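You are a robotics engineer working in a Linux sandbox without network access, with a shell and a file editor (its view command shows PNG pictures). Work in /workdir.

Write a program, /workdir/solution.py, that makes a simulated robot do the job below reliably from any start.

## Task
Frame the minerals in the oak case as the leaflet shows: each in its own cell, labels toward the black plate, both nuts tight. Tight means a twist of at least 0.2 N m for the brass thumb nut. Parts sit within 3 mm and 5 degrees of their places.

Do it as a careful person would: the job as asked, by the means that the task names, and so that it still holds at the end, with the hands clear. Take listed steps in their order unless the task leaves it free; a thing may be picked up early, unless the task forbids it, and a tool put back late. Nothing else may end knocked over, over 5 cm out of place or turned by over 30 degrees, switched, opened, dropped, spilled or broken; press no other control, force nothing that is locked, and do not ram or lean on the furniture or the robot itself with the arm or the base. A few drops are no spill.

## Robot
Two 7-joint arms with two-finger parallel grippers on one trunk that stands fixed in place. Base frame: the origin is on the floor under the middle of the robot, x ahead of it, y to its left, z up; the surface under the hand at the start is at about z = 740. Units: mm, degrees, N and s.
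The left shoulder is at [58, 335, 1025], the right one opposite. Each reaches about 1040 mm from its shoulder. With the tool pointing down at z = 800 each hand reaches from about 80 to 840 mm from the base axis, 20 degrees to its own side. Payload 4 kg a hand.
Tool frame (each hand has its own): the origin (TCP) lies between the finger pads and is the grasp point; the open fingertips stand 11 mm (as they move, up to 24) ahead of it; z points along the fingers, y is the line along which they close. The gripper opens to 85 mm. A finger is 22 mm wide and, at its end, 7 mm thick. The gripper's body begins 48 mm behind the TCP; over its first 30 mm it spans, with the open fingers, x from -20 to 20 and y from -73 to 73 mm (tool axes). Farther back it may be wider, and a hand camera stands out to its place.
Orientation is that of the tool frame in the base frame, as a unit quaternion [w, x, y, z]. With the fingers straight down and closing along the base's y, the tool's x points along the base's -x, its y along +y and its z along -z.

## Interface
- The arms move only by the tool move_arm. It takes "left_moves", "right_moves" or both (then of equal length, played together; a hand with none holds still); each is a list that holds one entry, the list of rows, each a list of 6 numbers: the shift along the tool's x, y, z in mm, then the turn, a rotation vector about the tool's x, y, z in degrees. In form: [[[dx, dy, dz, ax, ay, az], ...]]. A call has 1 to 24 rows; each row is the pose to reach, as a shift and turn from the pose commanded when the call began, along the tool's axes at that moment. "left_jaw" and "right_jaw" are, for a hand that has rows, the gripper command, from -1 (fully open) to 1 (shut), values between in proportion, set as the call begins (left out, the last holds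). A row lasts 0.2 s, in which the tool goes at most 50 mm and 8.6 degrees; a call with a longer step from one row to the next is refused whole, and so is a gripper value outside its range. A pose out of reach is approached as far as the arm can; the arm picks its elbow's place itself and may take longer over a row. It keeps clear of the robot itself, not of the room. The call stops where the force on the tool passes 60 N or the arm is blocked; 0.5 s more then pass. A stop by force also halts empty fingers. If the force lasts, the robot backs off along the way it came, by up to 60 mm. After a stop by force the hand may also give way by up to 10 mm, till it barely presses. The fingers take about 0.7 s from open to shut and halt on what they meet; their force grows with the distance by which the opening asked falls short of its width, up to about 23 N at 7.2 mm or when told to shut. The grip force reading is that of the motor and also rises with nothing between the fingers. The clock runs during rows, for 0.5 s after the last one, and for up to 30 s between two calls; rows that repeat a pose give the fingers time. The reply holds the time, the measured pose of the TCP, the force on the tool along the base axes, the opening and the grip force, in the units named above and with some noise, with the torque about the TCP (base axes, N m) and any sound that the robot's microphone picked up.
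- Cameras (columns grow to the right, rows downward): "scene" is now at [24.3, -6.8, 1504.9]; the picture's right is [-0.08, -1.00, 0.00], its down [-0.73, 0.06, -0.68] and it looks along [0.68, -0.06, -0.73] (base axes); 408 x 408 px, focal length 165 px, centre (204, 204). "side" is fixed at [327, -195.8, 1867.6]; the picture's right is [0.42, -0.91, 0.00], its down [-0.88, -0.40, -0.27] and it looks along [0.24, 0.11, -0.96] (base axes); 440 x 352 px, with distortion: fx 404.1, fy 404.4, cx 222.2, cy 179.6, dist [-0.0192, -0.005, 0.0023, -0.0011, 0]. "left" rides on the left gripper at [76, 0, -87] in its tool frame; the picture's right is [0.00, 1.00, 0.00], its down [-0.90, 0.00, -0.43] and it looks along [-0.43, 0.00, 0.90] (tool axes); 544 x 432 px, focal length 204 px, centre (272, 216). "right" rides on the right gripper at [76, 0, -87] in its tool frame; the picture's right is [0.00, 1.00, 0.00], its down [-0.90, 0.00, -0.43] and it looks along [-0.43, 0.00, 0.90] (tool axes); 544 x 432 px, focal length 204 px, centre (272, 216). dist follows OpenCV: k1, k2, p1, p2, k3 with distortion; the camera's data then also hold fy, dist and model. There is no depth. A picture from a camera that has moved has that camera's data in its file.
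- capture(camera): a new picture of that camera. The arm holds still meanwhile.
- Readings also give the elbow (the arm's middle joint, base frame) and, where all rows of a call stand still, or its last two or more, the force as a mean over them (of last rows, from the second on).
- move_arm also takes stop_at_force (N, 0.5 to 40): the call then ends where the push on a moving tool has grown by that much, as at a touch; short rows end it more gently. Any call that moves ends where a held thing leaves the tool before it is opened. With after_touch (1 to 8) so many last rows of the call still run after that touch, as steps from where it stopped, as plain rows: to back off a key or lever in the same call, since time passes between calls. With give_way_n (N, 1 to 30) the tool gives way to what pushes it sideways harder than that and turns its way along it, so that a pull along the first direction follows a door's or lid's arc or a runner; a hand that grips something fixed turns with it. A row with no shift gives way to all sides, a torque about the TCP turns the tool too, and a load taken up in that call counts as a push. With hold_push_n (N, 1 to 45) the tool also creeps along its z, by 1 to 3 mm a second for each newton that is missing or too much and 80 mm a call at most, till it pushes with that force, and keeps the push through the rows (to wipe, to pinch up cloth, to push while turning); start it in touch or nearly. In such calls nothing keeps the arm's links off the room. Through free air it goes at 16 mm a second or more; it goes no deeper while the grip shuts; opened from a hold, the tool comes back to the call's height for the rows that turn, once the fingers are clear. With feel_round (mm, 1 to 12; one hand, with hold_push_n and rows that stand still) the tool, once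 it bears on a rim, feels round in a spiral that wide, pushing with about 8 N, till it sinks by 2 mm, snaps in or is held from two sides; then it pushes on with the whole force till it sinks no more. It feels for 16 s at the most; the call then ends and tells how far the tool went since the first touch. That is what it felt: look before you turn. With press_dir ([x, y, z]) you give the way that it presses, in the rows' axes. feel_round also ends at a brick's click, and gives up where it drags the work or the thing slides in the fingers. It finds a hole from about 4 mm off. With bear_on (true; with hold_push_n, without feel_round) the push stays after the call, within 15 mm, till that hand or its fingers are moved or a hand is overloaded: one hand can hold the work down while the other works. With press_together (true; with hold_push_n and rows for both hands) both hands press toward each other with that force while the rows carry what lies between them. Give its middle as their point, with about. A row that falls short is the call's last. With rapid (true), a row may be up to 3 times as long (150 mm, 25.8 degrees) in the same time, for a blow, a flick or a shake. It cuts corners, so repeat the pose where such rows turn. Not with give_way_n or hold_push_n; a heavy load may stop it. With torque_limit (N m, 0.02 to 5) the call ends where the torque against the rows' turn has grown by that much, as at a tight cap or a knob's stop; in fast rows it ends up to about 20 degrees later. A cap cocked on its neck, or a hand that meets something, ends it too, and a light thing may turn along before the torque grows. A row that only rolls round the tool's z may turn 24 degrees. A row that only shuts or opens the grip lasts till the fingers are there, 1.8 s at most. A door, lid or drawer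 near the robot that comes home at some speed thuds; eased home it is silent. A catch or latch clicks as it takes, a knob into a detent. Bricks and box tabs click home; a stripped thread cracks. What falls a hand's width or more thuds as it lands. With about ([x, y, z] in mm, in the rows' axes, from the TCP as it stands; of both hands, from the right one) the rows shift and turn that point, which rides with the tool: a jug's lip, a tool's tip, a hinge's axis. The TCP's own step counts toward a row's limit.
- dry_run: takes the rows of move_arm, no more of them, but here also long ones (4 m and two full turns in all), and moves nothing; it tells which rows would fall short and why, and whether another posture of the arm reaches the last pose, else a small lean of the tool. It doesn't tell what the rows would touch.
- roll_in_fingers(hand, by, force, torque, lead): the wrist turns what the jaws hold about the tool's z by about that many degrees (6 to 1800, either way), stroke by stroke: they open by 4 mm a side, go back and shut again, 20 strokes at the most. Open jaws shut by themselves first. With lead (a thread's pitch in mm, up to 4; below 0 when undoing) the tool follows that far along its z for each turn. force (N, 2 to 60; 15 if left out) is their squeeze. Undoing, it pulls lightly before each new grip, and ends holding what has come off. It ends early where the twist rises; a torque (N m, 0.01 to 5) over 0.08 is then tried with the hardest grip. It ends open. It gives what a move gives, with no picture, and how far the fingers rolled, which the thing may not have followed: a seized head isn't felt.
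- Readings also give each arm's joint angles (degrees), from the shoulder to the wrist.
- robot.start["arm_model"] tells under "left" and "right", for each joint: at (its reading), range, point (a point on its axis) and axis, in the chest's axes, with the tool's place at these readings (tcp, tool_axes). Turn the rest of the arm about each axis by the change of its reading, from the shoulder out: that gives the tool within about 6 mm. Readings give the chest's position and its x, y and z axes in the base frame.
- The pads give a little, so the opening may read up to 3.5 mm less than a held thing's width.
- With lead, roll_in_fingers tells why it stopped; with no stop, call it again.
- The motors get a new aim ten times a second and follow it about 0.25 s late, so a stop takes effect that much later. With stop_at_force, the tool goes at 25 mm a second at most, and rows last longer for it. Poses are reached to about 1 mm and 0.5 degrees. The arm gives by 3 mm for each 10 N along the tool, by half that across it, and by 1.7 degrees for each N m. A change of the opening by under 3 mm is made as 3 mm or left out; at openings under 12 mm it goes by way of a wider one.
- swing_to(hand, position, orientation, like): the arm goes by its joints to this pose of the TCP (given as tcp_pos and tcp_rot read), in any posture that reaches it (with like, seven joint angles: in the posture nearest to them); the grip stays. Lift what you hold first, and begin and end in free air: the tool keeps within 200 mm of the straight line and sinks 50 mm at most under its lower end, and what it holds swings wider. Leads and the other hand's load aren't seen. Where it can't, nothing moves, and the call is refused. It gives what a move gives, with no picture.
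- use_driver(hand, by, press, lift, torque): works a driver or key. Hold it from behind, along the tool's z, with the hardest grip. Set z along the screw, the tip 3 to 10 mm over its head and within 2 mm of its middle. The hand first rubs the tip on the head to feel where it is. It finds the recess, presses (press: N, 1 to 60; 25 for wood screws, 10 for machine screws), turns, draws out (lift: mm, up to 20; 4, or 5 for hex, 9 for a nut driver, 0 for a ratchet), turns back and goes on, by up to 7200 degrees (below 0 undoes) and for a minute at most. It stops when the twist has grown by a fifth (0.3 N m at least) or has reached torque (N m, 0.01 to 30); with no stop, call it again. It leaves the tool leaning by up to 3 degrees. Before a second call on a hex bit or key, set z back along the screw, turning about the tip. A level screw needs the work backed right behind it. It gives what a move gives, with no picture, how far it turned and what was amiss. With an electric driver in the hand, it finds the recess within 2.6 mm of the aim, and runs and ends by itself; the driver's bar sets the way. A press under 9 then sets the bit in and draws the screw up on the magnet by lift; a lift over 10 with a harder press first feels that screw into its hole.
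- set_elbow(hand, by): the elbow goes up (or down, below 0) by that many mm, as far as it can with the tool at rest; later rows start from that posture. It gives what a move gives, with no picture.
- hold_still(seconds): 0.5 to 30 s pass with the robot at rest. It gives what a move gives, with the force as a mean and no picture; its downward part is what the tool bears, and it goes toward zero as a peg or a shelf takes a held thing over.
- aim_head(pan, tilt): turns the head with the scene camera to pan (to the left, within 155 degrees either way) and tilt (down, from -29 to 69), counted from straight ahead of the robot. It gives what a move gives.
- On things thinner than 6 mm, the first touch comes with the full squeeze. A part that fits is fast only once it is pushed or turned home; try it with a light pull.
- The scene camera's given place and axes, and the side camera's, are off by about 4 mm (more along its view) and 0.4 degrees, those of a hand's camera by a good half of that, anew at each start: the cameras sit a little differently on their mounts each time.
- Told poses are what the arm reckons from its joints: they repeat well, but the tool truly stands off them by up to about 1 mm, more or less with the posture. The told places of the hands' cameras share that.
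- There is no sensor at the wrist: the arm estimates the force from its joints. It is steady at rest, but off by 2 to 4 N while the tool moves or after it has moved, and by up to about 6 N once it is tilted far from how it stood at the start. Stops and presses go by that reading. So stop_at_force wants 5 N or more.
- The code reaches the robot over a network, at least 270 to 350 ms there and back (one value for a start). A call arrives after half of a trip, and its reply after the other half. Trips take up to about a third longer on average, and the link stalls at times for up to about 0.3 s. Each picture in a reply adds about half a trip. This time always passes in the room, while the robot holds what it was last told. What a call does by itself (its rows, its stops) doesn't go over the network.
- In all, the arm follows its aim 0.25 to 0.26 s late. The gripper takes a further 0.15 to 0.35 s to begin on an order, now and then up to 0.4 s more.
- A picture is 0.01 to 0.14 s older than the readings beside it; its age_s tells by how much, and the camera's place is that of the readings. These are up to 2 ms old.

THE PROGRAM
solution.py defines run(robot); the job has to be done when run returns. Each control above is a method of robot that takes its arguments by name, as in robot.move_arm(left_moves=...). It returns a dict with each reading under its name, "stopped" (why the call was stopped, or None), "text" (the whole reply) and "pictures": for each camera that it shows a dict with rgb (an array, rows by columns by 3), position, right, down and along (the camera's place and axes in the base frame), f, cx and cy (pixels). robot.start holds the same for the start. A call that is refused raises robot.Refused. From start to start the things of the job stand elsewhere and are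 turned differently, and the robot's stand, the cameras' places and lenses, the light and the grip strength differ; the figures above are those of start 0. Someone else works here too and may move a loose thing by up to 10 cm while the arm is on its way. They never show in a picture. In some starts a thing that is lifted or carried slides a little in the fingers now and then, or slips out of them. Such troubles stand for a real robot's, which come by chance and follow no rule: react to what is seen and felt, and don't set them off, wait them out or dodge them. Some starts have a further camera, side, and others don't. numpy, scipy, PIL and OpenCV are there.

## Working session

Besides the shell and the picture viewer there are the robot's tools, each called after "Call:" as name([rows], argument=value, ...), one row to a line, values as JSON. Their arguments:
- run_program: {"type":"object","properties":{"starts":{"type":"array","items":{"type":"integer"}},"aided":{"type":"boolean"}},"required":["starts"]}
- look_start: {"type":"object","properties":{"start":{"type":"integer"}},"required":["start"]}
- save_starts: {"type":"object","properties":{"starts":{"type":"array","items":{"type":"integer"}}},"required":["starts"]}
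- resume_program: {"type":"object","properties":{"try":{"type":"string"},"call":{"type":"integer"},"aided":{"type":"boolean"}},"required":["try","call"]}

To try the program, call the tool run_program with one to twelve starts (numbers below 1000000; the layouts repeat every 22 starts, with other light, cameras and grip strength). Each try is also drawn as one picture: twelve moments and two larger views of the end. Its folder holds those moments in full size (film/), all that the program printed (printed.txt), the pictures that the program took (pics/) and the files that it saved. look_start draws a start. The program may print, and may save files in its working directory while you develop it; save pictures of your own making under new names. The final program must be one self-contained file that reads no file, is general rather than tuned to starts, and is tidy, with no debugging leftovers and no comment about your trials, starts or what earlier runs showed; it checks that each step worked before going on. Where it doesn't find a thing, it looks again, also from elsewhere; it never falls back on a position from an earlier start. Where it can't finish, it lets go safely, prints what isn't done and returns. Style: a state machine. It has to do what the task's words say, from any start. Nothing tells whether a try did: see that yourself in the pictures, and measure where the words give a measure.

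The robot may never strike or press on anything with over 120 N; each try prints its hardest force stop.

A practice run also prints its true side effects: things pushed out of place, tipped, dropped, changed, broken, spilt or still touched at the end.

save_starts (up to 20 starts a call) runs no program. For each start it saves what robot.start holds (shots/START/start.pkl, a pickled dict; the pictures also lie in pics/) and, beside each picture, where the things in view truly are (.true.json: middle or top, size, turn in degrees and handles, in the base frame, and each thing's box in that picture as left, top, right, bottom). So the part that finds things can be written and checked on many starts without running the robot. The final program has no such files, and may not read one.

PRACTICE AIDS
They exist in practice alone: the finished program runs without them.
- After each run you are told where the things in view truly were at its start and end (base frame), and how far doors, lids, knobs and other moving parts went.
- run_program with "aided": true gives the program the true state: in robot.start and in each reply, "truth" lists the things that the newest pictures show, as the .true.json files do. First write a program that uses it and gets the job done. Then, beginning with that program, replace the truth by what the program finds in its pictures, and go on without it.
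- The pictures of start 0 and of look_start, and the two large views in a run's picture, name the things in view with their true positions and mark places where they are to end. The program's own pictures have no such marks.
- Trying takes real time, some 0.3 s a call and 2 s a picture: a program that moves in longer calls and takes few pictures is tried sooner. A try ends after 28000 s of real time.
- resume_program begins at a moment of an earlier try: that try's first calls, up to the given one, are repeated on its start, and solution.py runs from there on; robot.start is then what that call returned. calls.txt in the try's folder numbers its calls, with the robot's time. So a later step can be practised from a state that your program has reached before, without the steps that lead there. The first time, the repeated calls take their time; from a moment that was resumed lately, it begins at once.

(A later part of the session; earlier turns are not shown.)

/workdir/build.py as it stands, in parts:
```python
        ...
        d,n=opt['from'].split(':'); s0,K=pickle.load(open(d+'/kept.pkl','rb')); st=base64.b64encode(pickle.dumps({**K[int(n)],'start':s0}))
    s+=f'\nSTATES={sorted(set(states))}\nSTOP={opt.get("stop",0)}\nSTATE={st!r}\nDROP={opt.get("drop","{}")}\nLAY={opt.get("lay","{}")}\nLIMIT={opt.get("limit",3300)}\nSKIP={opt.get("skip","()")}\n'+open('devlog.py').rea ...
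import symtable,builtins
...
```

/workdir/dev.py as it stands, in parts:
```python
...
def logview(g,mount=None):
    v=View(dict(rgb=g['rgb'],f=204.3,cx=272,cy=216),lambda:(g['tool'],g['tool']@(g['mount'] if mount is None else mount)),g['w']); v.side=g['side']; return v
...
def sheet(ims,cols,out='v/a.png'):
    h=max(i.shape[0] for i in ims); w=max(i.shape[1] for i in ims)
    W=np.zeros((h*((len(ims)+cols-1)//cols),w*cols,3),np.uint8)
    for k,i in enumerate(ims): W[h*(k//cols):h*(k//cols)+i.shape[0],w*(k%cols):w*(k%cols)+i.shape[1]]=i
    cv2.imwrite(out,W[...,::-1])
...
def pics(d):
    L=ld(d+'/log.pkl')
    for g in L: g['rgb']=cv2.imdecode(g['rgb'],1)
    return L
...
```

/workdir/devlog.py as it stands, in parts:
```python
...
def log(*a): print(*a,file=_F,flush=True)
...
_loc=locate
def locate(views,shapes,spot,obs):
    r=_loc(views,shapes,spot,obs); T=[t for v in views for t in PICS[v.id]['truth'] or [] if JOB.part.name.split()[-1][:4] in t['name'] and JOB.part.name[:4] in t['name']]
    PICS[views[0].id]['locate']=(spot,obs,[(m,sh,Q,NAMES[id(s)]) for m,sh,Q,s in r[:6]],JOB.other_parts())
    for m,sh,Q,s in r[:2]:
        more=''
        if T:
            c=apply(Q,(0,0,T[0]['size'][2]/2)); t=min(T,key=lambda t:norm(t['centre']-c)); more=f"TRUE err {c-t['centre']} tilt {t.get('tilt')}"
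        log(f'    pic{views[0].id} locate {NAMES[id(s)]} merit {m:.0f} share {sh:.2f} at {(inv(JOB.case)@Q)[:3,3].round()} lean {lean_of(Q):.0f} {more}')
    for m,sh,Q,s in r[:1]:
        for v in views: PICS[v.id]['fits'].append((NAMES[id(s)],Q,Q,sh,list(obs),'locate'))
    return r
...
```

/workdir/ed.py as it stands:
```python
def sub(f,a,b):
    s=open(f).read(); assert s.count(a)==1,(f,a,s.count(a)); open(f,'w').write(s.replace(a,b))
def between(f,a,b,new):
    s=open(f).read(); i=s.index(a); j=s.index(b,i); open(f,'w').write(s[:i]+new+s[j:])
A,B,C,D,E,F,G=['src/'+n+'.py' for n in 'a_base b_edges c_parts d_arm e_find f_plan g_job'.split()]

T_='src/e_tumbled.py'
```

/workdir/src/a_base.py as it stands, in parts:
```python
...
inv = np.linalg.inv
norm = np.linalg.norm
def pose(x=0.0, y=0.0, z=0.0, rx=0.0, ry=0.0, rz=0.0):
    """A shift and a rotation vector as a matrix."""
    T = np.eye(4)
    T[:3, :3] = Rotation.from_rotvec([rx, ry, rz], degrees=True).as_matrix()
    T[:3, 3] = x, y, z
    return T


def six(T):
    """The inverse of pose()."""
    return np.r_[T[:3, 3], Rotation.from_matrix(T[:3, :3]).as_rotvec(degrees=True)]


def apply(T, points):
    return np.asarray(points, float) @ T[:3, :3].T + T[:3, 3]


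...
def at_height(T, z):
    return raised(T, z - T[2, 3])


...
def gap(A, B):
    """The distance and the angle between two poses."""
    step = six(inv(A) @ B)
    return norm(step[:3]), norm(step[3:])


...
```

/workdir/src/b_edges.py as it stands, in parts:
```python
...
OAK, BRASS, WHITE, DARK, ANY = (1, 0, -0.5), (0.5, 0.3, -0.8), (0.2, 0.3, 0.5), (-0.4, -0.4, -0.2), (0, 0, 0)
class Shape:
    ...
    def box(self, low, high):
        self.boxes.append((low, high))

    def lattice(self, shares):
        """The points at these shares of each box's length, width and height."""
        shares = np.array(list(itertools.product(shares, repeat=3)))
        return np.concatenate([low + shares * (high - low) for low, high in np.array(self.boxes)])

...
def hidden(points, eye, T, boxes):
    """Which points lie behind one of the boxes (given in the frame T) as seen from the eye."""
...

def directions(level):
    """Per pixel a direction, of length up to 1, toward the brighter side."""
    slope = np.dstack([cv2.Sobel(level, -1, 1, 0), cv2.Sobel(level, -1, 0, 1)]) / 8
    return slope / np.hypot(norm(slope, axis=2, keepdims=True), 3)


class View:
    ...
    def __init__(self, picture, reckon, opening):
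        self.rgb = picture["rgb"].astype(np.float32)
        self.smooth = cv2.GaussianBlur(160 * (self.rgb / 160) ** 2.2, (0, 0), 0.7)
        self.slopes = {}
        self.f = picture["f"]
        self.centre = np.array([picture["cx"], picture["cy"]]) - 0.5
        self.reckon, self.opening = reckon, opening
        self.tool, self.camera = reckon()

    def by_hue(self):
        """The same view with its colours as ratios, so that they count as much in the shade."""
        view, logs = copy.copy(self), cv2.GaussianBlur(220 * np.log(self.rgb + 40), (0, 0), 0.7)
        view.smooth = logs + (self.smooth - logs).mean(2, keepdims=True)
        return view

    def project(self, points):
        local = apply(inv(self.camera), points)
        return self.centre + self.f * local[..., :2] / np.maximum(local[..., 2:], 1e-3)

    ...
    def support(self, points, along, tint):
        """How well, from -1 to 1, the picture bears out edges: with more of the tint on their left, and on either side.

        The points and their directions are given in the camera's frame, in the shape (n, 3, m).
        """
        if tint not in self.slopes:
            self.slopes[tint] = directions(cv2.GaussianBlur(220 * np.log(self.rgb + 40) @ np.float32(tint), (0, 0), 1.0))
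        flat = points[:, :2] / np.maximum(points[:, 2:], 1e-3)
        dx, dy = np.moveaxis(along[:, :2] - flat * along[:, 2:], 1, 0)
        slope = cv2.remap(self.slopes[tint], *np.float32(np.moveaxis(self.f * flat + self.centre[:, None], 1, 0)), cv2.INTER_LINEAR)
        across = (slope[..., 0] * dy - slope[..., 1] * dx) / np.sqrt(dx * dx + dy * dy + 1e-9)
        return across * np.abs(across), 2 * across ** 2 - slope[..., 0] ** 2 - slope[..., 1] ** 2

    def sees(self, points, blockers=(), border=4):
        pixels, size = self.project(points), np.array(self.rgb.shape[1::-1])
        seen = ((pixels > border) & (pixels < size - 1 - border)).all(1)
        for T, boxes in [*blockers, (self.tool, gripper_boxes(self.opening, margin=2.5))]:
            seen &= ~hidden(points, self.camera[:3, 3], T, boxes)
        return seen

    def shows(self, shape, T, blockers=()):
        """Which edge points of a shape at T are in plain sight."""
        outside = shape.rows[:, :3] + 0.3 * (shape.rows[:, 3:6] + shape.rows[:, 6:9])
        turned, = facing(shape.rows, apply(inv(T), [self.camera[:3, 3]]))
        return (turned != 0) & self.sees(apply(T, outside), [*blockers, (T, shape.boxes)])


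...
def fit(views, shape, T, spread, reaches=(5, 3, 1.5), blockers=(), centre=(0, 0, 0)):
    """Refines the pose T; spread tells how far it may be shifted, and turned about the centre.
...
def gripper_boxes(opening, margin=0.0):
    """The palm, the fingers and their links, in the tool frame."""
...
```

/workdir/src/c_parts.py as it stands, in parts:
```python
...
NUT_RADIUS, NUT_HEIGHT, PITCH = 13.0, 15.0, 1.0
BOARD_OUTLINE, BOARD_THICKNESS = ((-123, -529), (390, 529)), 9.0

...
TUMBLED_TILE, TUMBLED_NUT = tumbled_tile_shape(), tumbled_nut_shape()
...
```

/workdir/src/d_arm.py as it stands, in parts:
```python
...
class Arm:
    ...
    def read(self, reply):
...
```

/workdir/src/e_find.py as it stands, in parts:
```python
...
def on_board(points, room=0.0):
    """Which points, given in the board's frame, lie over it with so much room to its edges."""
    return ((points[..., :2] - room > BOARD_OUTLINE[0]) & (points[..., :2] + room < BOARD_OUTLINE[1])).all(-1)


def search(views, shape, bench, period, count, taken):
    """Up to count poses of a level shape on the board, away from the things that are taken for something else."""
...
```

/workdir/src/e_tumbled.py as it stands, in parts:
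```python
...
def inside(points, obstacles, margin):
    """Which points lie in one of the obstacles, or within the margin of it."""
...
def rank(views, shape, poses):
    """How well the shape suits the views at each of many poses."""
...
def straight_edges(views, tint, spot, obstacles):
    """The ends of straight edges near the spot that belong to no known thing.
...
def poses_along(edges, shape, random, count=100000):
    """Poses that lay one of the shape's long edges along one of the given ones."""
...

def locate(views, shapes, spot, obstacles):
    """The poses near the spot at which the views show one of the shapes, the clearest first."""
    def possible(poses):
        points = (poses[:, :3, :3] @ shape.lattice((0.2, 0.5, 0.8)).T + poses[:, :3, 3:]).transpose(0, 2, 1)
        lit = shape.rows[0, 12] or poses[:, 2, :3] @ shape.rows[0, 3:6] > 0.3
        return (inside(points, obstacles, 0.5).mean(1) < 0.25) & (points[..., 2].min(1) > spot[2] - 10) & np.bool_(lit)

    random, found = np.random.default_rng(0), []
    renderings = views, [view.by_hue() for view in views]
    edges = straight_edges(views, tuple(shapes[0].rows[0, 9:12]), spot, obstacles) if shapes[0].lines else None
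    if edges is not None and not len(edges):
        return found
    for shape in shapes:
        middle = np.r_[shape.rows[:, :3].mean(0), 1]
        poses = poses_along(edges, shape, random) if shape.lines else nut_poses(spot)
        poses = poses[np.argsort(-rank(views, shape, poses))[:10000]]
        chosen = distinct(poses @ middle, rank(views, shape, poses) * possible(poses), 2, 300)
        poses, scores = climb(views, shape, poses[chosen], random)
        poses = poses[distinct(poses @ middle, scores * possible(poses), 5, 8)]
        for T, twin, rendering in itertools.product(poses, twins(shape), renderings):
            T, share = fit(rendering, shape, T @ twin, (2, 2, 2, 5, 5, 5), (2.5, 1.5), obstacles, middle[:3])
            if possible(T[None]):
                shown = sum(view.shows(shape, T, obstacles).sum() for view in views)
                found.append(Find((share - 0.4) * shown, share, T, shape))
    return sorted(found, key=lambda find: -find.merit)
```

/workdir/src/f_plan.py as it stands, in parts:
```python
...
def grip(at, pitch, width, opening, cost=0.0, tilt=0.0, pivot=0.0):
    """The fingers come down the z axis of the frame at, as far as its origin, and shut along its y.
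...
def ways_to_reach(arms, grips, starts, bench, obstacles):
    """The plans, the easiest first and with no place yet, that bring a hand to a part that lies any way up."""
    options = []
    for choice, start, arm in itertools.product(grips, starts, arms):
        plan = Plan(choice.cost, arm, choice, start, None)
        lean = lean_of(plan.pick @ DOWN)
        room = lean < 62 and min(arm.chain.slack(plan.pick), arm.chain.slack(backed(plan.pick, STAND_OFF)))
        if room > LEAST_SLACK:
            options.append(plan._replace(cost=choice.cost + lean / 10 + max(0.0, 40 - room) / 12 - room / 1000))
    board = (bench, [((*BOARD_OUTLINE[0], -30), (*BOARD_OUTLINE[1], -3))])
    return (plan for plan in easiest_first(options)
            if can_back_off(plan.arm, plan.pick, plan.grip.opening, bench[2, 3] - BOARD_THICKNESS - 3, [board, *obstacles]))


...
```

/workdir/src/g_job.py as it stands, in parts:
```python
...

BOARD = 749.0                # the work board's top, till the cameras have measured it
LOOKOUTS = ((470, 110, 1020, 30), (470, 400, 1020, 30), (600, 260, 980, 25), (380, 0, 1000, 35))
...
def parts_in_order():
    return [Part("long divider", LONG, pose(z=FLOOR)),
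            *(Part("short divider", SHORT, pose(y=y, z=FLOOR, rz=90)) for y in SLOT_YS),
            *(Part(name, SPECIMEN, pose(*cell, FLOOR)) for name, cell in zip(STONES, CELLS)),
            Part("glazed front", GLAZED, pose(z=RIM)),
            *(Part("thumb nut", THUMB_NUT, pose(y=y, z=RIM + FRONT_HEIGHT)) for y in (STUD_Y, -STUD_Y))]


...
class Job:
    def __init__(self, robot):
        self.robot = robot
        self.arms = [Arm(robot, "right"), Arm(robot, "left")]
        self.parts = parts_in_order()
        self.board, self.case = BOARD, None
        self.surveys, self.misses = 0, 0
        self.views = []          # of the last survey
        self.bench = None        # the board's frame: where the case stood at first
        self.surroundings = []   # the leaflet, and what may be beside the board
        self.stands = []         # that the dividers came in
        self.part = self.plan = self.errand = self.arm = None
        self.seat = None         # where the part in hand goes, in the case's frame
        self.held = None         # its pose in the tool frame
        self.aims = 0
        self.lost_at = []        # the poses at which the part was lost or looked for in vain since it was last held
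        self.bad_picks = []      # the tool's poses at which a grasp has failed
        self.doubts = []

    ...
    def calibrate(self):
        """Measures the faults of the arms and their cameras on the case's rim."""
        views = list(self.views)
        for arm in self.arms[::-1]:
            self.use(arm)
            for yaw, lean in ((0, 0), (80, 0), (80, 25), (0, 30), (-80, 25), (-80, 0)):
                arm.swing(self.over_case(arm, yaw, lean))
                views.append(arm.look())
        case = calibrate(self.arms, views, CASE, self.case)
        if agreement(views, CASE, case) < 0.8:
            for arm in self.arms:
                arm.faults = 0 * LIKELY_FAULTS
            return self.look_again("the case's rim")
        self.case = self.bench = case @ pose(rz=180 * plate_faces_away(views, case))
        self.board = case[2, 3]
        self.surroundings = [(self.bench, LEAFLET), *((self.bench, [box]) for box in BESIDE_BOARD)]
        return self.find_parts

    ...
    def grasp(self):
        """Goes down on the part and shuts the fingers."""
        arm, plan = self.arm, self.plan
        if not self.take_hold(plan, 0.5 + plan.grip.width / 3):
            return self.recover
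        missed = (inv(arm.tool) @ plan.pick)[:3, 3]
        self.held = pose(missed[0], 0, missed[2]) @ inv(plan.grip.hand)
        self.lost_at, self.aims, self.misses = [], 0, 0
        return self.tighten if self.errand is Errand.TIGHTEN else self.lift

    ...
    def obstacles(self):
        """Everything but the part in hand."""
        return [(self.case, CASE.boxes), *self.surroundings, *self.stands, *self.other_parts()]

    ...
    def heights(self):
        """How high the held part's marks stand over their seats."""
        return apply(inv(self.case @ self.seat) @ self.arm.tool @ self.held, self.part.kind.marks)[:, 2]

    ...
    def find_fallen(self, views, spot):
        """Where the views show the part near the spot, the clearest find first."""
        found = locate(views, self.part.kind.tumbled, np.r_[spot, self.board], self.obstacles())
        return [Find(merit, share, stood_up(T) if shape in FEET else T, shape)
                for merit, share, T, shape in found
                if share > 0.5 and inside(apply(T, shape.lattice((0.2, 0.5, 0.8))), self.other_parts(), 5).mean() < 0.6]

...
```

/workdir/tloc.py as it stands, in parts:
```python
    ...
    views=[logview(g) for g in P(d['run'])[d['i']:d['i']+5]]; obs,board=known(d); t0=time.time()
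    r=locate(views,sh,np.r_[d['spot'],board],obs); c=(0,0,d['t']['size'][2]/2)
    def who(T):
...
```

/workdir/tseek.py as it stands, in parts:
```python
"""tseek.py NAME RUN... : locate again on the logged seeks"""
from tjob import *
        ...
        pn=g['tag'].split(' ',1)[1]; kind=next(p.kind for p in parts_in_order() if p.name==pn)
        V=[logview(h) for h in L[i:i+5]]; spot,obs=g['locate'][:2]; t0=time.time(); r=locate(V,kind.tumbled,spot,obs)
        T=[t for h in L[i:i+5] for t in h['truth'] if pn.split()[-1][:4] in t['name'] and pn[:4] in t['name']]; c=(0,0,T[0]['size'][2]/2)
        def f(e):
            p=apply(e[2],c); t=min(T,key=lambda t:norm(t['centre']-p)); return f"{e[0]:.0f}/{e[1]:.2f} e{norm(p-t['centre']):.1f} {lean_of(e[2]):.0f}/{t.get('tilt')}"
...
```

```bash
cd /workdir; sed -i 's/if agreement(views, CASE, case) < 0.8:/if agreement(views, CASE, case) < 0.85:/' src/g_job.py; sed -i 's/a.joints=g.get(.joints.,a.chain.posture(g\[.tool.\]));/a.joints=g.get("joints",a.chain.posture(g["tool"])); a.joints=a.chain.at if a.joints is None else a.joints;/' tkin.py; cat sd.py | head -20; cat mkdrops.py; cat tl.out | cut -c1-150; python - <<'E'
import glob,pickle,os
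for d in sorted(glob.glob('runs/*')):
    if os.path.exists(d+'/log.txt'):
        n=sum(1 for l in open(d+'/log.txt') if l.startswith('seek'))
        if n: print(d[5:],n,os.path.exists(d+'/log.pkl'),end='; ')
E
```

```text
exec(open('dev.py').read())
import sys,functools
D=ld('drops.pkl'); P=functools.cache(pics)
def crop(d,k,half=55,s=2):
    v=logview(P(d['run'])[d['i']+k]); c=v.project(np.array([d['t']['centre']]))[0]
    M=np.array([[s,0,-s*(c[0]-half)],[0,s,-s*(c[1]-half)]]); return cv2.warpAffine(v.rgb,M,(2*half*s,)*2,flags=cv2.INTER_CUBIC).clip(0,255).astype(np.uint8)
if __name__=='__main__':
    ims=[]
    for j,d in enumerate(D):
        if (sys.argv[1] in d['t']['name']):
            im=crop(d,2,*([55,2] if sys.argv[1]!='div' else [110,1])); cv2.putText(im,f"{j} {d['name'][:5]} {d['t'].get('tilt')}",(3,15),0,.55,(0,255,255),2); ims.append(im)
    sheet(ims,7 if sys.argv[1]!='div' else 6,f'v/{sys.argv[2]}.png')
exec(open('dev.py').read())
import sys
D=[]
for r in sorted(sum((glob.glob(f'runs/{a}*') for a in sys.argv[1:]),[])):
    L=ld(r+'/log.pkl'); i=0
    while i<len(L):
        if L[i]['tag'].startswith('recover'):
            name=L[i]['tag'][8:]; G=L[i:i+5]
            T=[]
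            for g in G:
                for t in g['truth']:
                    if not any(u['name']==t['name'] and norm(np.subtract(u['centre'],t['centre']))<3 for u in T): T.append(t)
            tl=G[2]['tool']; d=tl[:3,0]*(1,1,0); spot=tl[:3,3]+40*d/norm(d)
            t=min([t for t in T if name[:4] in t['name'] and name.split()[-1][:4] in t['name']],key=lambda t:norm(t['centre']-spot))
            D.append(dict(run=r,i=i,name=name,t=t,all=T,spot=spot[:2]))
            print(len(D)-1,r[5:],i,name,'off',(t['centre'][:2]-spot[:2]).round(),'tilt',t.get('tilt'),'z',np.subtract(t['foot_top_z'],749))
            i+=5
        else: i+=1
pickle.dump(D,open('drops.pkl','wb'))
0 long  9 ok  608/1.00 e0.7 t6 | 169/0.55 e17.6 t139 | 362/0.79 e62.0 t3[127  62  17] 14s
1 long  0 ok  536/0.95 e0.6 t1 | 177/0.58 e206.3 t43[-116  -78    6] | 177/0.58 e206.3 t43[-116  -78    6] 14s
2 short 0 ok  324/1.00 e1.3 t4 | 153/0.96 e48.6 t49[ 224 -147   -3] | 153/0.96 e48.6 t49[ 224 -147   -3] 12s
3 short 125 ok  261/0.82 e1.7 t127 | 224/0.76 e1.6 t53 | 53/0.58 e138.0 t21[185 135   8] 12s
4 short 111 ok  312/0.97 e2.0 t109 | 272/0.90 e1.9 t71 12s
5 ameth 133 ok  541/0.86 e1.5 t131 | 426/0.78 e27.4 t49 | 114/0.51 e76.4 t87[45 34 41] 23s
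6 pyrit 42 ok  348/0.67 e2.5 t43 | 62/0.47 e133.4 t86[-70 -27  33] | 62/0.47 e133.4 t86[-70 -27  33] 25s
7 malac 42 ok  372/0.73 e2.0 t40 | 51/0.46 e103.6 t112[-11 165  14] | 51/0.46 e103.6 t112[-11 165  14] 23s
8 rose  44 ok  345/0.68 e1.2 t43 | 279/0.63 e27.7 t136 | 128/0.50 e42.6 t52[-85 294  25] 22s
9 jaspe 67 ok  333/0.68 e1.7 t67 | 12/0.42 e87.8 t81[-94   5  16] 23s
10 lapis 73 ok  396/0.71 e2.0 t73 | 291/0.64 e25.9 t106 | 12/0.42 e203.2 t88[-92 -63  16] 23s
11 long  109 ok  681/0.99 e1.0 t108 | 545/0.87 e1.0 t72 | 395/0.73 e61.9 t108[104  62   5] 14s
12 short 89 ok  356/0.99 e1.2 t88 | 318/0.92 e1.2 t92 | 161/0.72 e106.9 t97[102  60  12] 14s
13 short 0 ok  320/0.99 e0.5 t5 | 271/0.90 e14.4 t29 14s
14 ameth 0 ok  402/0.75 e0.9 t1 | 337/0.71 e28.7 t179 | 30/0.44 e104.6 t102[44 31 20] 37s
15 pyrit 127 ok  573/0.87 e0.9 t126 | 444/0.79 e25.9 t54 38s
16 malac 125 ok  541/0.82 e1.0 t124 | 413/0.75 e26.8 t56 22s
17 rose  63 BAD 158/0.53 e30.4 t124 | 129/0.51 e4.6 t56 | 53/0.48 e45.4 t85[ 1 96 23] 23s
18 jaspe 0 BAD 228/0.64 e2.1 t10 | 74/0.52 e61.5 t154[ 34 105  29] | 74/0.52 e61.5 t154[ 34 105  29] 23s
19 lapis 9 ok  298/0.65 e0.5 t8 | 173/0.56 e26.6 t172 | 67/0.46 e106.2 t137[32 77 18] 23s
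20 calci 0 ok  415/0.75 e0.7 t1 | 318/0.69 e28.9 t179 | 192/0.77 e101.9 t88[30 86 17] 32s
21 obsid 0 ok  531/0.83 e1.0 t2 | 127/0.51 e14.5 t29 | 88/0.48 e124.1 t130[32 76 20] 43s
22 glaze 0 ok  1736/0.96 e0.5 t0 | 869/0.68 e37.3 t0[  24 -341    6] 65s
23 brass 0 ok  231/0.91 e1.5 t2 | 149/0.68 e2.3 t175 | -20/0.34 e108.4 t104[-122 -282   19] 86s
24 brass 90 ok  62/0.60 e1.7 t92 | 20/0.45 e121.6 t78[118 -94  19] | 20/0.45 e121.6 t78[118 -94  19] 46s
25 long  0 ok  612/1.00 e0.7 t2 | 187/0.58 e85.6 t96[204 -29   0] | 187/0.58 e85.6 t96[204 -29   0] 16s
26 short 115 ok  367/0.99 e1.3 t117 | 319/0.91 e1.3 t63 | 147/0.67 e65.7 t14[214 -94   2] 13s
27 short 105 ok  362/0.98 e1.0 t105 | 322/0.92 e1.0 t78 | 125/0.91 e161.8 t33[186 159  13] 13s
28 short 0 ok  324/1.00 e1.0 t0 | 87/0.58 e2.5 t28 12s
29 ameth 128 ok  587/0.87 e1.3 t129 | 512/0.81 e27.9 t51 23s
30 pyrit 118 ok  517/0.86 e0.3 t117 | 409/0.79 e26.1 t63 | 90/0.54 e146.0 t97[ 46 -93  17] 31s
31 malac 103 ok  408/0.79 e0.5 t103 | 325/0.71 e27.4 t77 | 136/0.54 e129.9 t69[154 138  17] 38s
32 rose  118 ok  565/0.88 e0.4 t118 | 475/0.82 e27.8 t63 | 30/0.44 e196.7 t114[43 -7  8] 28s
33 jaspe 53 BAD 347/0.69 e16.7 t55 | 31/0.44 e185.5 t87[-93  20  17] | 31/0.44 e185.5 t87[-93  20  17] 23s
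34 lapis 121 ok  404/0.77 e0.8 t120 | 289/0.69 e27.1 t60 | 94/0.54 e97.6 t93[44 60 18] 23s
35 calci 54 ok  428/0.74 e1.1 t55 | 377/0.71 e29.3 t125 | 376/0.76 e37.3 t63[-30  11  38] 21s
36 obsid 0 ok  470/0.79 e0.8 t2 | 31/0.44 e164.4 t87[-94 -57  18] | 31/0.44 e164.4 t87[-94 -57  18] 20s
37 glaze 19 ok  1190/0.87 e0.7 t19 | 468/0.58 e43.8 t19[ 58 -78  58] 12s
38 long  0 ok  577/1.00 e0.5 t3 | 197/0.60 e188.2 t44[-115   11    6] | 278/0.90 e126.3 t15[-59   1  35] 15s
39 short 0 BAD 317/0.99 e3.2 t18 | 148/0.97 e65.9 t45[ 224 -113   -4] | 148/0.97 e65.9 t45[ 224 -113   -4] 13s
40 short 90 ok  301/0.99 e1.2 t88 | 267/0.93 e0.9 t91 | 249/0.91 e119.6 t46[187   0  14] 12s
41 short 0 ok  320/0.99 e0.8 t5 | 129/0.68 e2.5 t35 12s
42 ameth 9 ok  386/0.72 e0.5 t9 | -2/0.40 e126.8 t4[ 98 308  38] 20s
43 pyrit 31 ok  397/0.74 e1.1 t33 | 340/0.69 e25.7 t146 | 118/0.51 e146.7 t93[70 35 41] 21s
44 malac 115 ok  420/0.82 e0.5 t114 | 321/0.74 e26.8 t66 | 102/0.58 e256.3 t91[ 71 -28  28] 20s
45 rose  0 BAD 429/0.75 e2.4 t6 | 72/0.47 e73.1 t93[ 72 -27  39] | 72/0.47 e73.1 t93[ 72 -27  39] 19s
46 jaspe 128 ok  483/0.81 e0.6 t127 | 438/0.77 e26.9 t53 | 387/0.76 e120.1 t57[-28  95  38] 21s
47 lapis 126 BAD 323/0.71 e48.1 t57[-30  96  38] | 52/0.45 e49.8 t170[-32  96  34] | 323/0.71 e48.1 t57[-30  96  38] 19s
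48 calci 0 ok  500/0.82 e1.0 t2 | 429/0.74 e55.0 t50[-19 227  35] | 429/0.74 e55.0 t50[-19 227  35] 19s
49 obsid 0 ok  330/0.72 e0.7 t1 | 208/0.57 e17.1 t159 19s
50 glaze 0 ok  1638/0.93 e0.8 t0 | 809/0.67 e36.7 t0[  97 -341    7] 11s
51 brass 0 ok  212/0.86 e0.9 t4 | 122/0.63 e2.3 t166 | -4/0.39 e121.6 t96[ -64 -107   55] 25s
52 brass 0 ok  213/0.86 e1.1 t2 | 120/0.63 e2.2 t171 | 16/0.44 e183.3 t70[-65 -31  51] 25s
036_start3 1 True; 036_start4 16 True; 037_start3 5 True; 037_start4 4 True; 040_start4 12 True; 040_start5 7 True; 042_start17 1 True; 042_start2 2 True; 043_start200 2 True; 043_start201 6 True; 043_start202 18 True; 043_start203 6 True; 043_start204 1 True; 043_start205 5 True; 043_start206 5 True; 043_start207 7 True; 043_start208 5 True; 043_start209 4 True; 043_start210 3 True; 
```

```bash
cd /workdir; cat > t.py <<'E'
from ed import *
sub(B,'''        self.slopes = {}
''','''        self.slopes, self.blind = {}, np.zeros(self.rgb.shape[:2], bool)
''')
sub(B,'''    def project(self, points):''','''    def without(self, things):
        """The same view, blind along the edges of known things."""
        points = np.concatenate([apply(T, wireframe(low - 0.2, high + 0.2)) for T, boxes in things for low, high in np.array(boxes)])
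        columns, rows = np.rint(self.project(points[self.sees(points, things)])).astype(int).T
        view, marks = copy.copy(self), np.zeros(self.blind.shape, np.uint8)
        marks[rows, columns] = 1
        view.slopes, view.blind = {}, cv2.dilate(marks, np.ones((3, 3))) > 0
        return view

    def project(self, points):''')
sub(B,'''            self.slopes[tint] = directions(cv2.GaussianBlur(220 * np.log(self.rgb + 40) @ np.float32(tint), (0, 0), 1.0))
''','''            self.slopes[tint] = directions(cv2.GaussianBlur(220 * np.log(self.rgb + 40) @ np.float32(tint), (0, 0), 1.0))
            self.slopes[tint][self.blind] = 0
''')
sub(B,'''        for T, boxes in [*blockers, (self.tool, gripper_boxes(self.opening, margin=2.5))]:
            seen &= ~hidden(points, self.camera[:3, 3], T, boxes)
''','''        columns, rows = np.rint(pixels[seen]).astype(int).T
        seen[seen] = ~self.blind[rows, columns]
        for T, boxes in [*blockers, (self.tool, gripper_boxes(self.opening, margin=2.5))]:
            seen[seen] = ~hidden(points[seen], self.camera[:3, 3], T, boxes)
''')
sub(B,'''def directions(level):''','''def wireframe(low, high):
    """Points along the twelve edges of a box."""
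    corners = np.array(list(itertools.product(*zip(low, high))))
    return np.concatenate([np.linspace(a, b, int(norm(b - a)) + 2) for a, b in itertools.combinations(corners, 2) if sum(a != b) == 1])


def directions(level):''')
sub(T_,'def locate(views, shapes, spot, obstacles):','def locate(views, shapes, spot, bench, obstacles):')
sub(T_,'''        return (inside(points, obstacles, 0.5).mean(1) < 0.25) & (points[..., 2].min(1) > spot[2] - 10) & np.bool_(lit)

    random, found = np.random.default_rng(0), []
''','''        heights = points[..., 2] - spot[2] + BOARD_THICKNESS * ~on_board(apply(inv(bench), points))
        return (inside(points, obstacles, 0.5).mean(1) < 0.25) & (heights.min(1) > -2.5) & np.bool_(lit)

    random, found = np.random.default_rng(0), []
    views = [view.without([(bench, [BOARD]), *obstacles]) for view in views]
''')
sub(C,'BOARD_OUTLINE, BOARD_THICKNESS = ((-123, -529), (390, 529)), 9.0','BOARD_THICKNESS = 9.0\nBOARD = np.array([(-123, -529, -BOARD_THICKNESS), (390, 529, 0)])')
sub(E,"((points[..., :2] - room > BOARD_OUTLINE[0]) & (points[..., :2] + room < BOARD_OUTLINE[1])).all(-1)","((points - room > BOARD[0]) & (points + room < BOARD[1]))[..., :2].all(-1)")
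sub(F,"(bench, [((*BOARD_OUTLINE[0], -30), (*BOARD_OUTLINE[1], -3))])","(bench, [BOARD - [20 * Z, 3 * Z]])")
sub(G,"BOARD = 749.0                # the work","BOARD_TOP = 749.0            # the work")
sub(G,"= BOARD, None","= BOARD_TOP, None")
sub(G,"np.r_[spot, self.board], self.obstacles())","np.r_[spot, self.board], self.bench, self.obstacles())")
sub(G,"0.5 + plan.grip.width / 3)","min(8.2, 0.5 + plan.grip.width / 3))")
sub('devlog.py',"def locate(views,shapes,spot,obs):\n    r=_loc(views,shapes,spot,obs)","def locate(views,shapes,spot,bench,obs):\n    r=_loc(views,shapes,spot,bench,obs)")
sub('tloc.py',"np.r_[d['spot'],board],obs)","np.r_[d['spot'],board],at_height(obs[0][0],board),obs)")
sub('tseek.py',"locate(V,kind.tumbled,spot,obs)","locate(V,kind.tumbled,spot,at_height(obs[1][0],spot[2]),obs)")
sub('tseek.py',"        def f(e):","        if not r: print(run,i,'nothing'); continue\n        def f(e):")
E
python t.py; rm -f /tmp/edges*.pkl; export OMP_NUM_THREADS=1; (python tseek.py . 043_start203:61,79,132,137,168 043_start205:93,98,111 043_start202:30,48,207,322 > /tmp/a.txt 2>&1 & python tseek.py . 043_start207:90,95,108 043_start208:93,98,111,129 043_start206:196 043_start209:133 > /tmp/b.txt 2>&1; wait); cat /tmp/a.txt /tmp/b.txt
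```

```text
043_start203 61 short 186/0.95 e3.1 6/4 | 156/0.85 e12.8 63/4 | 56/0.55 e23.5 128/4 22s
043_start203 79 short 151/0.91 e227.5 53/0 | 68/0.53 e130.3 123/0 | 124/0.82 e265.4 57/0 21s
043_start203 132 pyrit 206/0.71 e0.7 103/104 | 126/0.61 e25.4 77/104 | -26/0.36 e175.9 88/104 26s
043_start203 137 pyrit 200/0.64 e1.4 103/104 | 173/0.61 e26.1 76/104 29s
043_start203 168 pyrit 223/0.70 e1.2 103/104 | 150/0.61 e25.7 77/104 29s
043_start205 93 pyrit 82/0.52 e186.8 135/0 | 28/0.44 e202.3 45/0 | 10/0.42 e105.5 82/0 25s
043_start205 98 pyrit 1/0.40 e147.5 84/0 | -22/0.32 e76.0 88/0 | -22/0.32 e76.0 88/0 22s
043_start205 111 pyrit -42/0.35 e250.7 10/0 | -57/0.33 e112.1 94/0 | -57/0.33 e112.1 94/0 25s
043_start202 30 long  203/0.78 e212.8 62/0 | 45/0.45 e220.6 73/0 | 200/0.79 e210.6 59/0 21s
043_start202 48 long  201/0.80 e224.5 57/0 | 50/0.45 e221.1 65/0 | 193/0.81 e209.9 52/0 21s
043_start202 207 long  159/0.67 e231.0 61/0 | 5/0.40 e245.0 102/0 | 121/0.58 e214.0 69/0 20s
043_start202 322 long  227/0.86 e214.0 53/0 | 52/0.45 e237.8 74/0 | 204/0.83 e237.2 53/0 22s
043_start207 90 pyrit 89/0.50 e2.5 20/31 | 47/0.46 e29.5 137/31 | -53/0.28 e77.3 22/31 26s
043_start207 95 pyrit -87/0.21 e248.0 103/31 | -104/0.27 e107.5 91/31 25s
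043_start207 108 pyrit 109/0.51 e1.6 24/31 | 84/0.49 e29.3 142/31 | -17/0.38 e142.5 83/31 27s
043_start208 93 pyrit 402/0.80 e0.8 122/123 | 355/0.78 e26.6 59/123 27s
043_start208 98 pyrit -3/0.40 e191.5 73/123 | -10/0.39 e190.2 107/123 | -55/0.34 e282.3 93/123 25s
043_start208 111 pyrit 356/0.74 e0.7 121/123 | 308/0.71 e26.6 59/123 | -30/0.37 e165.8 94/123 26s
043_start208 129 pyrit 319/0.81 e0.8 121/123 | 287/0.78 e26.1 59/123 | 6/0.42 e211.2 13/123 26s
043_start206 196 thumb 208/0.86 e0.9 180/180 | 109/0.66 e1.7 8/180 | -15/0.33 e272.3 109/180 28s
043_start209 133 thumb 203/0.78 e2.1 179/180 | 134/0.69 e2.3 4/180 28s
```

```bash
cd /workdir; cat > tb.py <<'E'
"""tb.py RUN:id:k ... show crops round the true part with blind mask and best find"""
from tjob import *
ims=[]; half=int(os.environ.get('H',70)); s=int(os.environ.get('S',3))
for a in sys.argv[1:]:
    run,i,ks=a.split(':'); i=int(i); L=pics('runs/'+run); g=L[i]; pn=g['tag'].split(' ',1)[1]; kind=next(p.kind for p in parts_in_order() if p.name==pn)
    V=[logview(h) for h in L[i:i+5]]; spot,obs=g['locate'][:2]; bench=at_height(obs[1][0],spot[2])
    T=[t for h in L[i:i+5] for t in h['truth'] if pn.split()[-1][:4] in t['name'] and pn[:4] in t['name']]; t=min(T,key=lambda t:norm(t['centre']-spot)); print(t,apply(inv(obs[0][0]),t['centre']))
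    for k in eval(ks+','):
        v=V[k].without([(bench,[BOARD]),*obs]); c=v.project(np.array([t['centre']]))[0]; M=np.array([[s,0,-s*(c[0]-half)],[0,s,-s*(c[1]-half)]])
        im=v.rgb.copy()
        if os.environ.get('B'): im[v.blind]=.6*im[v.blind]+(0,0,100)
        ims.append(cv2.warpAffine(im,M,(2*half*s,)*2,flags=cv2.INTER_CUBIC).clip(0,255).astype(np.uint8))
sheet(ims,int(os.environ.get('C',5)))
E
H=55 python tb.py 043_start205:93:0,1,2,3,4 043_start207:90:0,1,2,3,4; cp v/a.png v/b.png; B=1 H=190 S=2 C=2 python tb.py 043_start202:30:2,4
```

```text
{'name': 'pyrite specimen', 'centre': [559.0, -12.0, 794.0], 'size': [55.0, 55.0, 34.0], 'yaw': -46.0, 'tilt': 0, 'foot_top_z': [777.0, 811.0]} [ 6.19 50.12 44.88]
{'name': 'pyrite specimen', 'centre': [580.0, 89.0, 823.0], 'size': [55.0, 55.0, 34.0], 'yaw': -78.0, 'tilt': 31, 'foot_top_z': [794.0, 852.0]} [-29.67 135.34  73.87]
{'name': 'long divider', 'centre': [626.0, -137.0, 760.0], 'size': [251.0, 4.0, 22.0], 'yaw': -91.0, 'tilt': 0, 'foot_top_z': [749.0, 771.0]} [80.15 -2.9  10.89]
```

View /workdir/v/b.png

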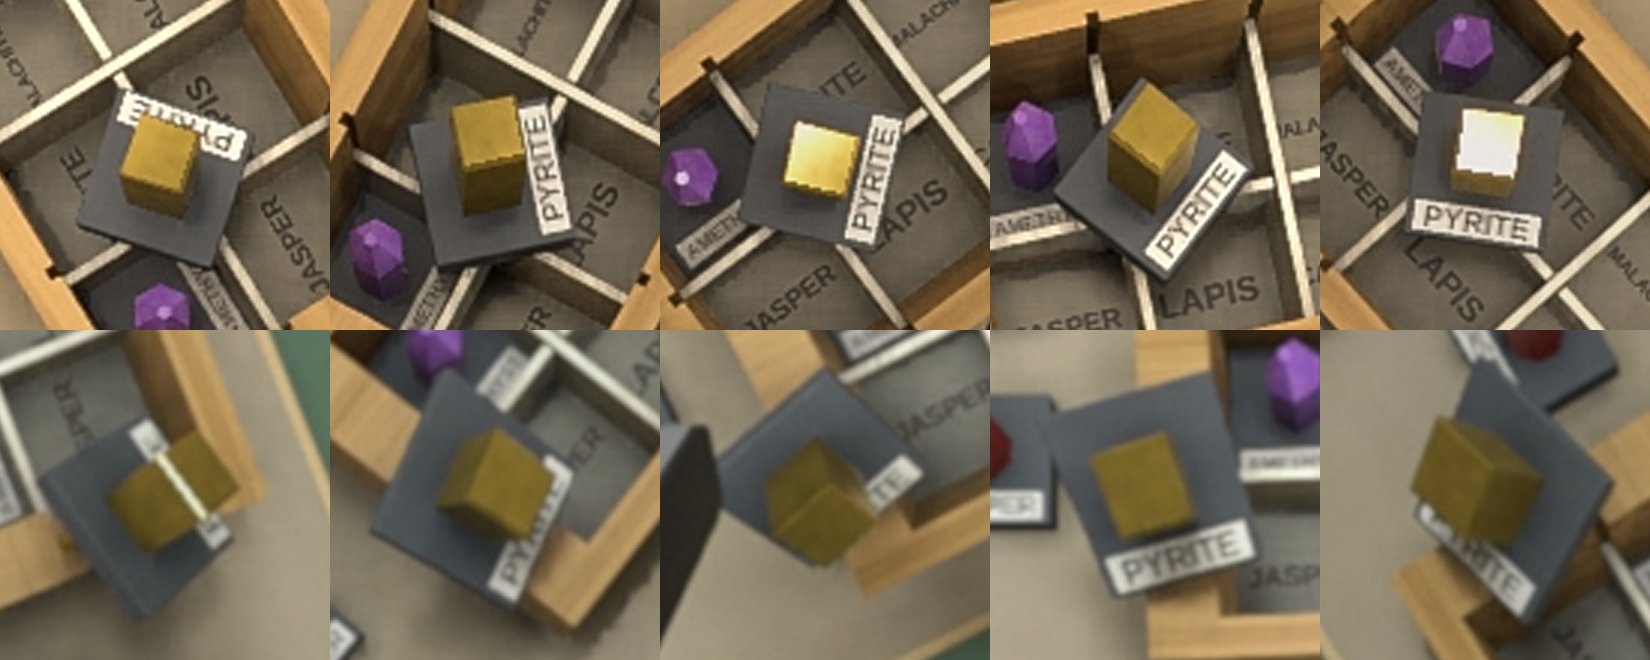

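View /workdir/v/a.png

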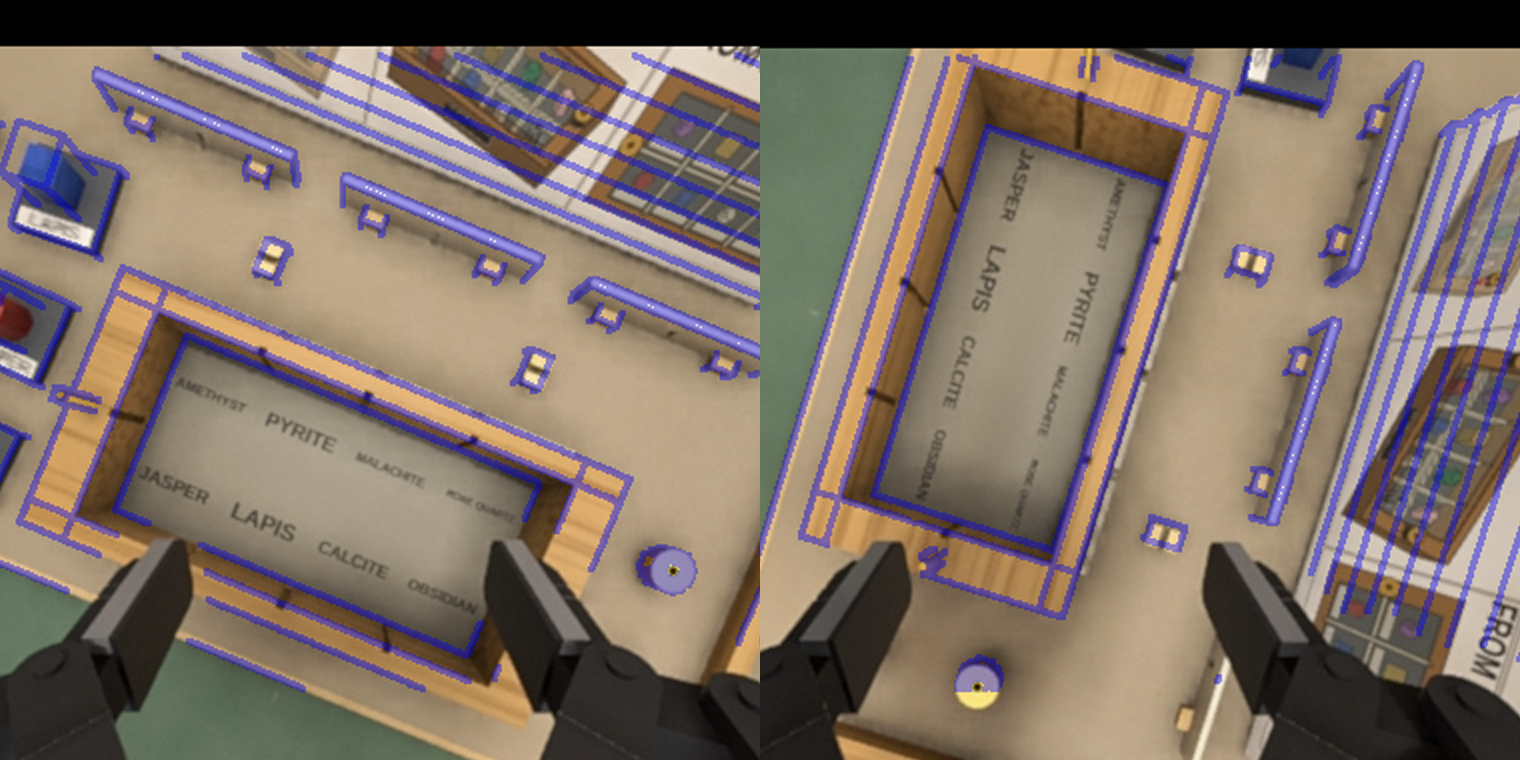

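```bash
cd /workdir; cat > t2.py <<'E'
from tjob import *
for run,i in(('043_start205',93),('043_start205',111),('043_start205',98)):
    L=pics('runs/'+run); g=L[i]; V0=[logview(h) for h in L[i:i+5]]; spot,obs=g['locate'][:2]; bench=at_height(obs[1][0],spot[2]); V=[v.without([(bench,[BOARD]),*obs]) for v in V0]
    T=pose(559,-12,777,rz=44); S=TUMBLED_TILE; mid=S.rows[:,:3].mean(0)
    for W in(V0,V,[v.by_hue() for v in V]):
        Q,sh=fit(W,S,T,(2,2,2,5,5,5),(2.5,1.5),obs,mid); print(six(inv(T)@Q),round(sh,2),sum(v.shows(S,Q,obs).sum() for v in W),rank(W,S,Q[None]),inside(apply(Q,S.lattice((.2,.5,.8))),obs,.5).mean())
    E=straight_edges(V,tuple(S.rows[0,9:12]),spot,obs); print(len(E),[(k,apply(inv(Q),e).round().ravel()) for k,e in enumerate(E) if norm(e.mean(0)-Q[:3,3])<40])
    P=poses_along(E,S,np.random.default_rng(0)); r=rank(V,S,P); o=np.argsort(-r); print(r[o[[0,10,100,1000,9999]]],[(k,r[o[k]].round(3),np.round(gap(P[o[k]],Q))) for k in range(3000) if gap(P[o[k]],Q)[0]<10][:5])
E
python t2.py
```

```text
[-0.07 -0.17  0.24  1.07  0.98 -0.28] 0.57 1224 [0.1] 0.0
[-0.14 -0.16  0.25  0.94  1.09 -0.31] 0.57 805 [0.05] 0.0
[-0.15 -0.15  0.23  0.96  1.11 -0.32] 0.58 806 [0.05] 0.0
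80 [(8, array([-25., -24.,   5., -26.,  25.,   6.])), (11, array([-27., -25.,  11., -26.,  24.,   4.])), (18, array([-26.,   3.,   4., -26.,  21.,   4.])), (21, array([ 10.,  35.,  -1.,  -6.,  34., -26.])), (23, array([-26., -24.,   7., -27.,  11.,   4.])), (26, array([-26.,   8.,   6., -26.,  23.,   6.])), (31, array([ 13., -10.,  33.,  -9.,  -9.,  35.])), (34, array([ 16., -10.,  35.,  -6., -10.,  33.])), (39, array([ 15.,  12.,  37.,  12., -12.,  29.])), (44, array([-26., -23.,   5., -25.,   7.,  10.])), (49, array([-13.,  24.,  10., -13., -23.,  13.])), (55, array([ 12., -11.,  31.,  -1., -10.,  33.])), (58, array([  8., -11.,  33.,  -7., -11.,  33.])), (60, array([ 27.,  26.,   7.,  25., -28.,  -0.])), (65, array([-24., -18.,  13., -26.,   5.,   8.])), (68, array([27., 24.,  5., 28., -2.,  6.])), (74, array([13.,  8., 31., 14., -5., 39.])), (76, array([-13.,  22.,   4., -14., -25.,   9.])), (77, array([-8., 12., 37., 14., 11., 35.]))]
[ 0.15  0.12  0.09  0.04 -0.01] [(904, np.float64(0.04), array([1., 2.])), (1062, np.float64(0.035), array([2., 8.])), (1296, np.float64(0.031), array([4., 8.])), (1584, np.float64(0.027), array([2., 3.])), (1686, np.float64(0.025), array([  9., 154.]))]
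[-0.16 -0.44  0.06  0.3   0.55 -0.22] 0.61 1179 [0.1] 0.0
[-0.24 -0.37  0.1   0.42  0.66 -0.22] 0.62 747 [0.03] 0.0
[-0.22 -0.35  0.13  0.41  0.58 -0.18] 0.64 746 [0.03] 0.0
80 [(12, array([-26.,  -6.,   9., -26.,  25.,   7.])), (15, array([-26., -16.,   9., -26.,  21.,   5.])), (24, array([-26., -22.,   9., -27.,  22.,   5.])), (27, array([ 16.,  39., -17.,  -2.,  30., -17.])), (31, array([ 18., -15.,  27., -10.,  -8.,  39.])), (32, array([-26.,   9.,   3., -25.,  27.,  11.])), (38, array([-14.,  24.,   9., -15.,   1.,   5.])), (40, array([ 15.,  12.,  37.,  13., -11.,  33.])), (43, array([-8., 10., 31., 14.,  9., 31.])), (47, array([ 14.,  10.,  31.,  14., -10.,  33.])), (48, array([-13.,  23.,   3., -14., -22.,  11.])), (51, array([-25.,  -6.,   9., -25.,  11.,   9.])), (54, array([ 27.,  -9.,   7.,  26., -26.,   9.])), (59, array([ 13., -10.,  35.,  -8.,  -9.,  37.])), (61, array([-5., 10., 31., 14., 11., 33.])), (62, array([-25.,  25.,   9., -12.,  22.,   1.])), (70, array([ 27.,  25.,   7.,  26., -28.,   3.])), (71, array([-29.,  22.,   1.,  12.,  27.,   3.])), (72, array([-14.,  21.,   7., -12.,   7.,  13.])), (77, array([ 14., -11.,  33.,  -1., -11.,  33.]))]
[0.13 0.1  0.07 0.04 0.  ] [(1241, np.float64(0.041), array([ 10., 152.]))]
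[-0.01  0.74 -0.56 -0.52  1.71  0.52] 0.52 1294 [0.12] 0.0
[ 0.01  0.72 -0.41 -0.39  1.07  0.51] 0.5 851 [0.05] 0.0
[ 0.02  0.72 -0.49 -0.4   1.15  0.49] 0.55 851 [0.05] 0.0
80 [(1, array([-25., -18.,  -2., -27.,  20.,  14.])), (3, array([-26., -22.,   6., -26.,  25.,  10.])), (4, array([-30., -25.,  14., -26.,  27.,   6.])), (9, array([-26., -27.,   6., -28.,  23.,  10.])), (10, array([-26., -23.,   4., -26.,  12.,   0.])), (22, array([ 32., -26.,   3., -12., -28.,  10.])), (24, array([ 26., -26.,   7., -10., -27.,  10.])), (28, array([-15.,  20.,  13., -15., -26.,  12.])), (36, array([ 28., -27.,   7.,  -8., -26.,   2.])), (37, array([-34.,   2., -10., -34., -18., -12.])), (39, array([ -7., -26.,   4., -26., -26.,  10.])), (50, array([-15.,  22.,  11., -10., -21.,   2.])), (54, array([-35.,   4., -12., -37., -12.,  -6.])), (55, array([ 15.,  -9.,  31., -11., -11.,  36.])), (61, array([ -8.,  24.,  -1., -18., -11.,  16.])), (62, array([ 14.,  10.,  31.,  14., -11.,  33.])), (63, array([ -9., -24.,   0., -25., -25.,  10.])), (65, array([14., 12., 31., 14., -8., 31.])), (69, array([ 14.,  39., -19.,  -5.,  32.,  -1.])), (79, array([-14.,  23.,  11., -14., -23.,   6.]))]
[ 0.09  0.07  0.05  0.02 -0.01] [(169, np.float64(0.039), array([ 8., 16.])), (287, np.float64(0.033), array([ 7., 17.])), (298, np.float64(0.032), array([3., 8.])), (385, np.float64(0.029), array([10., 24.])), (423, np.float64(0.028), array([3., 8.]))]
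```

```bash
cd /workdir; cat > tnat.py <<'E'
import glob,re,os
for d in sorted(glob.glob('runs/*')):
    if not os.path.exists(d+'/log.txt'): continue
    L=open(d+'/log.txt').read().split('\n'); tag=''; prev=None
    for k,l in enumerate(L):
        if re.match(r'[a-z_]+ .*\[\d+s\]',l): tag=l.rsplit(' ',1)[0]
        m=re.search(r'\[(.*?)\]',l) if l.startswith('  #') else None
        if m:
            p=[float(x) for x in m[1].split()]
            if 'left the tool' in l and not any('DROP' in x for x in L[k-4:k]):
                nxt=[x.split()[0] for x in L[k:k+40] if re.match('(seek|approach) ',x)][:1]
                print(d[5:],tag,'| z',round(p[2]),'moved',[round(a-b) for a,b in zip(p,prev)],nxt)
            prev=p
E
python tnat.py
```

```text
029_start0 withdraw short divider | z 883 moved [141, 44, -28] []
031_start0 carry malachite | z 874 moved [-40, -186, 3] []
032_start1 recover short divider | z 877 moved [0, 0, 11] []
032_start2 lift short divider | z 807 moved [0, 0, 25] []
032_start2 carry short divider | z 866 moved [0, 0, 58] ['approach']
033_start1 carry long divider | z 862 moved [1, 1, 58] ['approach']
034_start9 carry malachite | z 871 moved [-31, -121, 4] ['approach']
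034_start9 carry lapis | z 872 moved [-91, -114, 5] ['approach']
039_start0 carry obsidian | z 866 moved [0, 0, 57] ['approach']
039_start2 carry thumb nut | z 860 moved [0, 0, 57] []
040_start5 carry thumb nut | z 861 moved [0, -2, 0] ['seek']
041_start13 carry calcite | z 873 moved [3, -148, 4] ['approach']
041_start14 carry thumb nut | z 854 moved [0, 0, 53] ['approach']
041_start14 lift thumb nut | z 801 moved [1, 0, 25] ['approach']
041_start8 carry rose quartz | z 868 moved [0, 0, 59] ['approach']
041_start8 carry lapis | z 870 moved [-60, -52, 2] ['approach']
042_start17 lift short divider | z 799 moved [-30, 0, 5] ['seek']
042_start2 lift obsidian | z 808 moved [0, 0, 25] ['approach']
043_start201 lift long divider | z 804 moved [0, 0, 25] ['approach']
043_start201 carry calcite | z 867 moved [0, 0, 59] ['approach']
043_start203 lift pyrite | z 808 moved [0, 0, 25] ['approach']
043_start204 carry pyrite | z 866 moved [0, 0, 58] ['approach']
043_start206 carry obsidian | z 863 moved [0, 0, 52] ['approach']
043_start206 carry thumb nut | z 894 moved [-25, 88, 34] ['seek']
043_start210 carry short divider | z 851 moved [-5, 4, 50] ['seek']
043_start210 carry amethyst | z 867 moved [0, 0, 58] ['approach']
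043_start210 carry calcite | z 839 moved [-1, 0, 30] ['approach']
```

```bash
cd /workdir; cat > t2.py <<'E'
from tjob import *
rows=[[],[],[]]
for run,i in(('043_start205',93),('043_start205',95),('043_start203',134),('043_start203',133),('043_start207',91),('043_start208',95)):
    L=pics('runs/'+run); g=L[i]; v=logview(g); t=[t for t in g['truth'] if 'pyrite' in t['name']][0]; c=v.project(np.array([t['centre']]))[0]; s=3; half=50; M=np.array([[s,0,-s*(c[0]-half)],[0,s,-s*(c[1]-half)]])
    for r,tint in zip(rows,(DARK,(-1.6,-.4,1.0),(-2.4,-.4,2.2))):
        im=cv2.warpAffine(cv2.GaussianBlur(220*np.log(v.rgb+40)@np.float32(tint),(0,0),1.0),M,(2*half*s,)*2,flags=cv2.INTER_CUBIC); im=np.clip(255+(im-np.percentile(im,97))*1.1,0,255)
        r.append(np.dstack([im]*3).astype(np.uint8))
sheet(sum(rows,[]),6)
E
python t2.py
```

```text
(no output)
```

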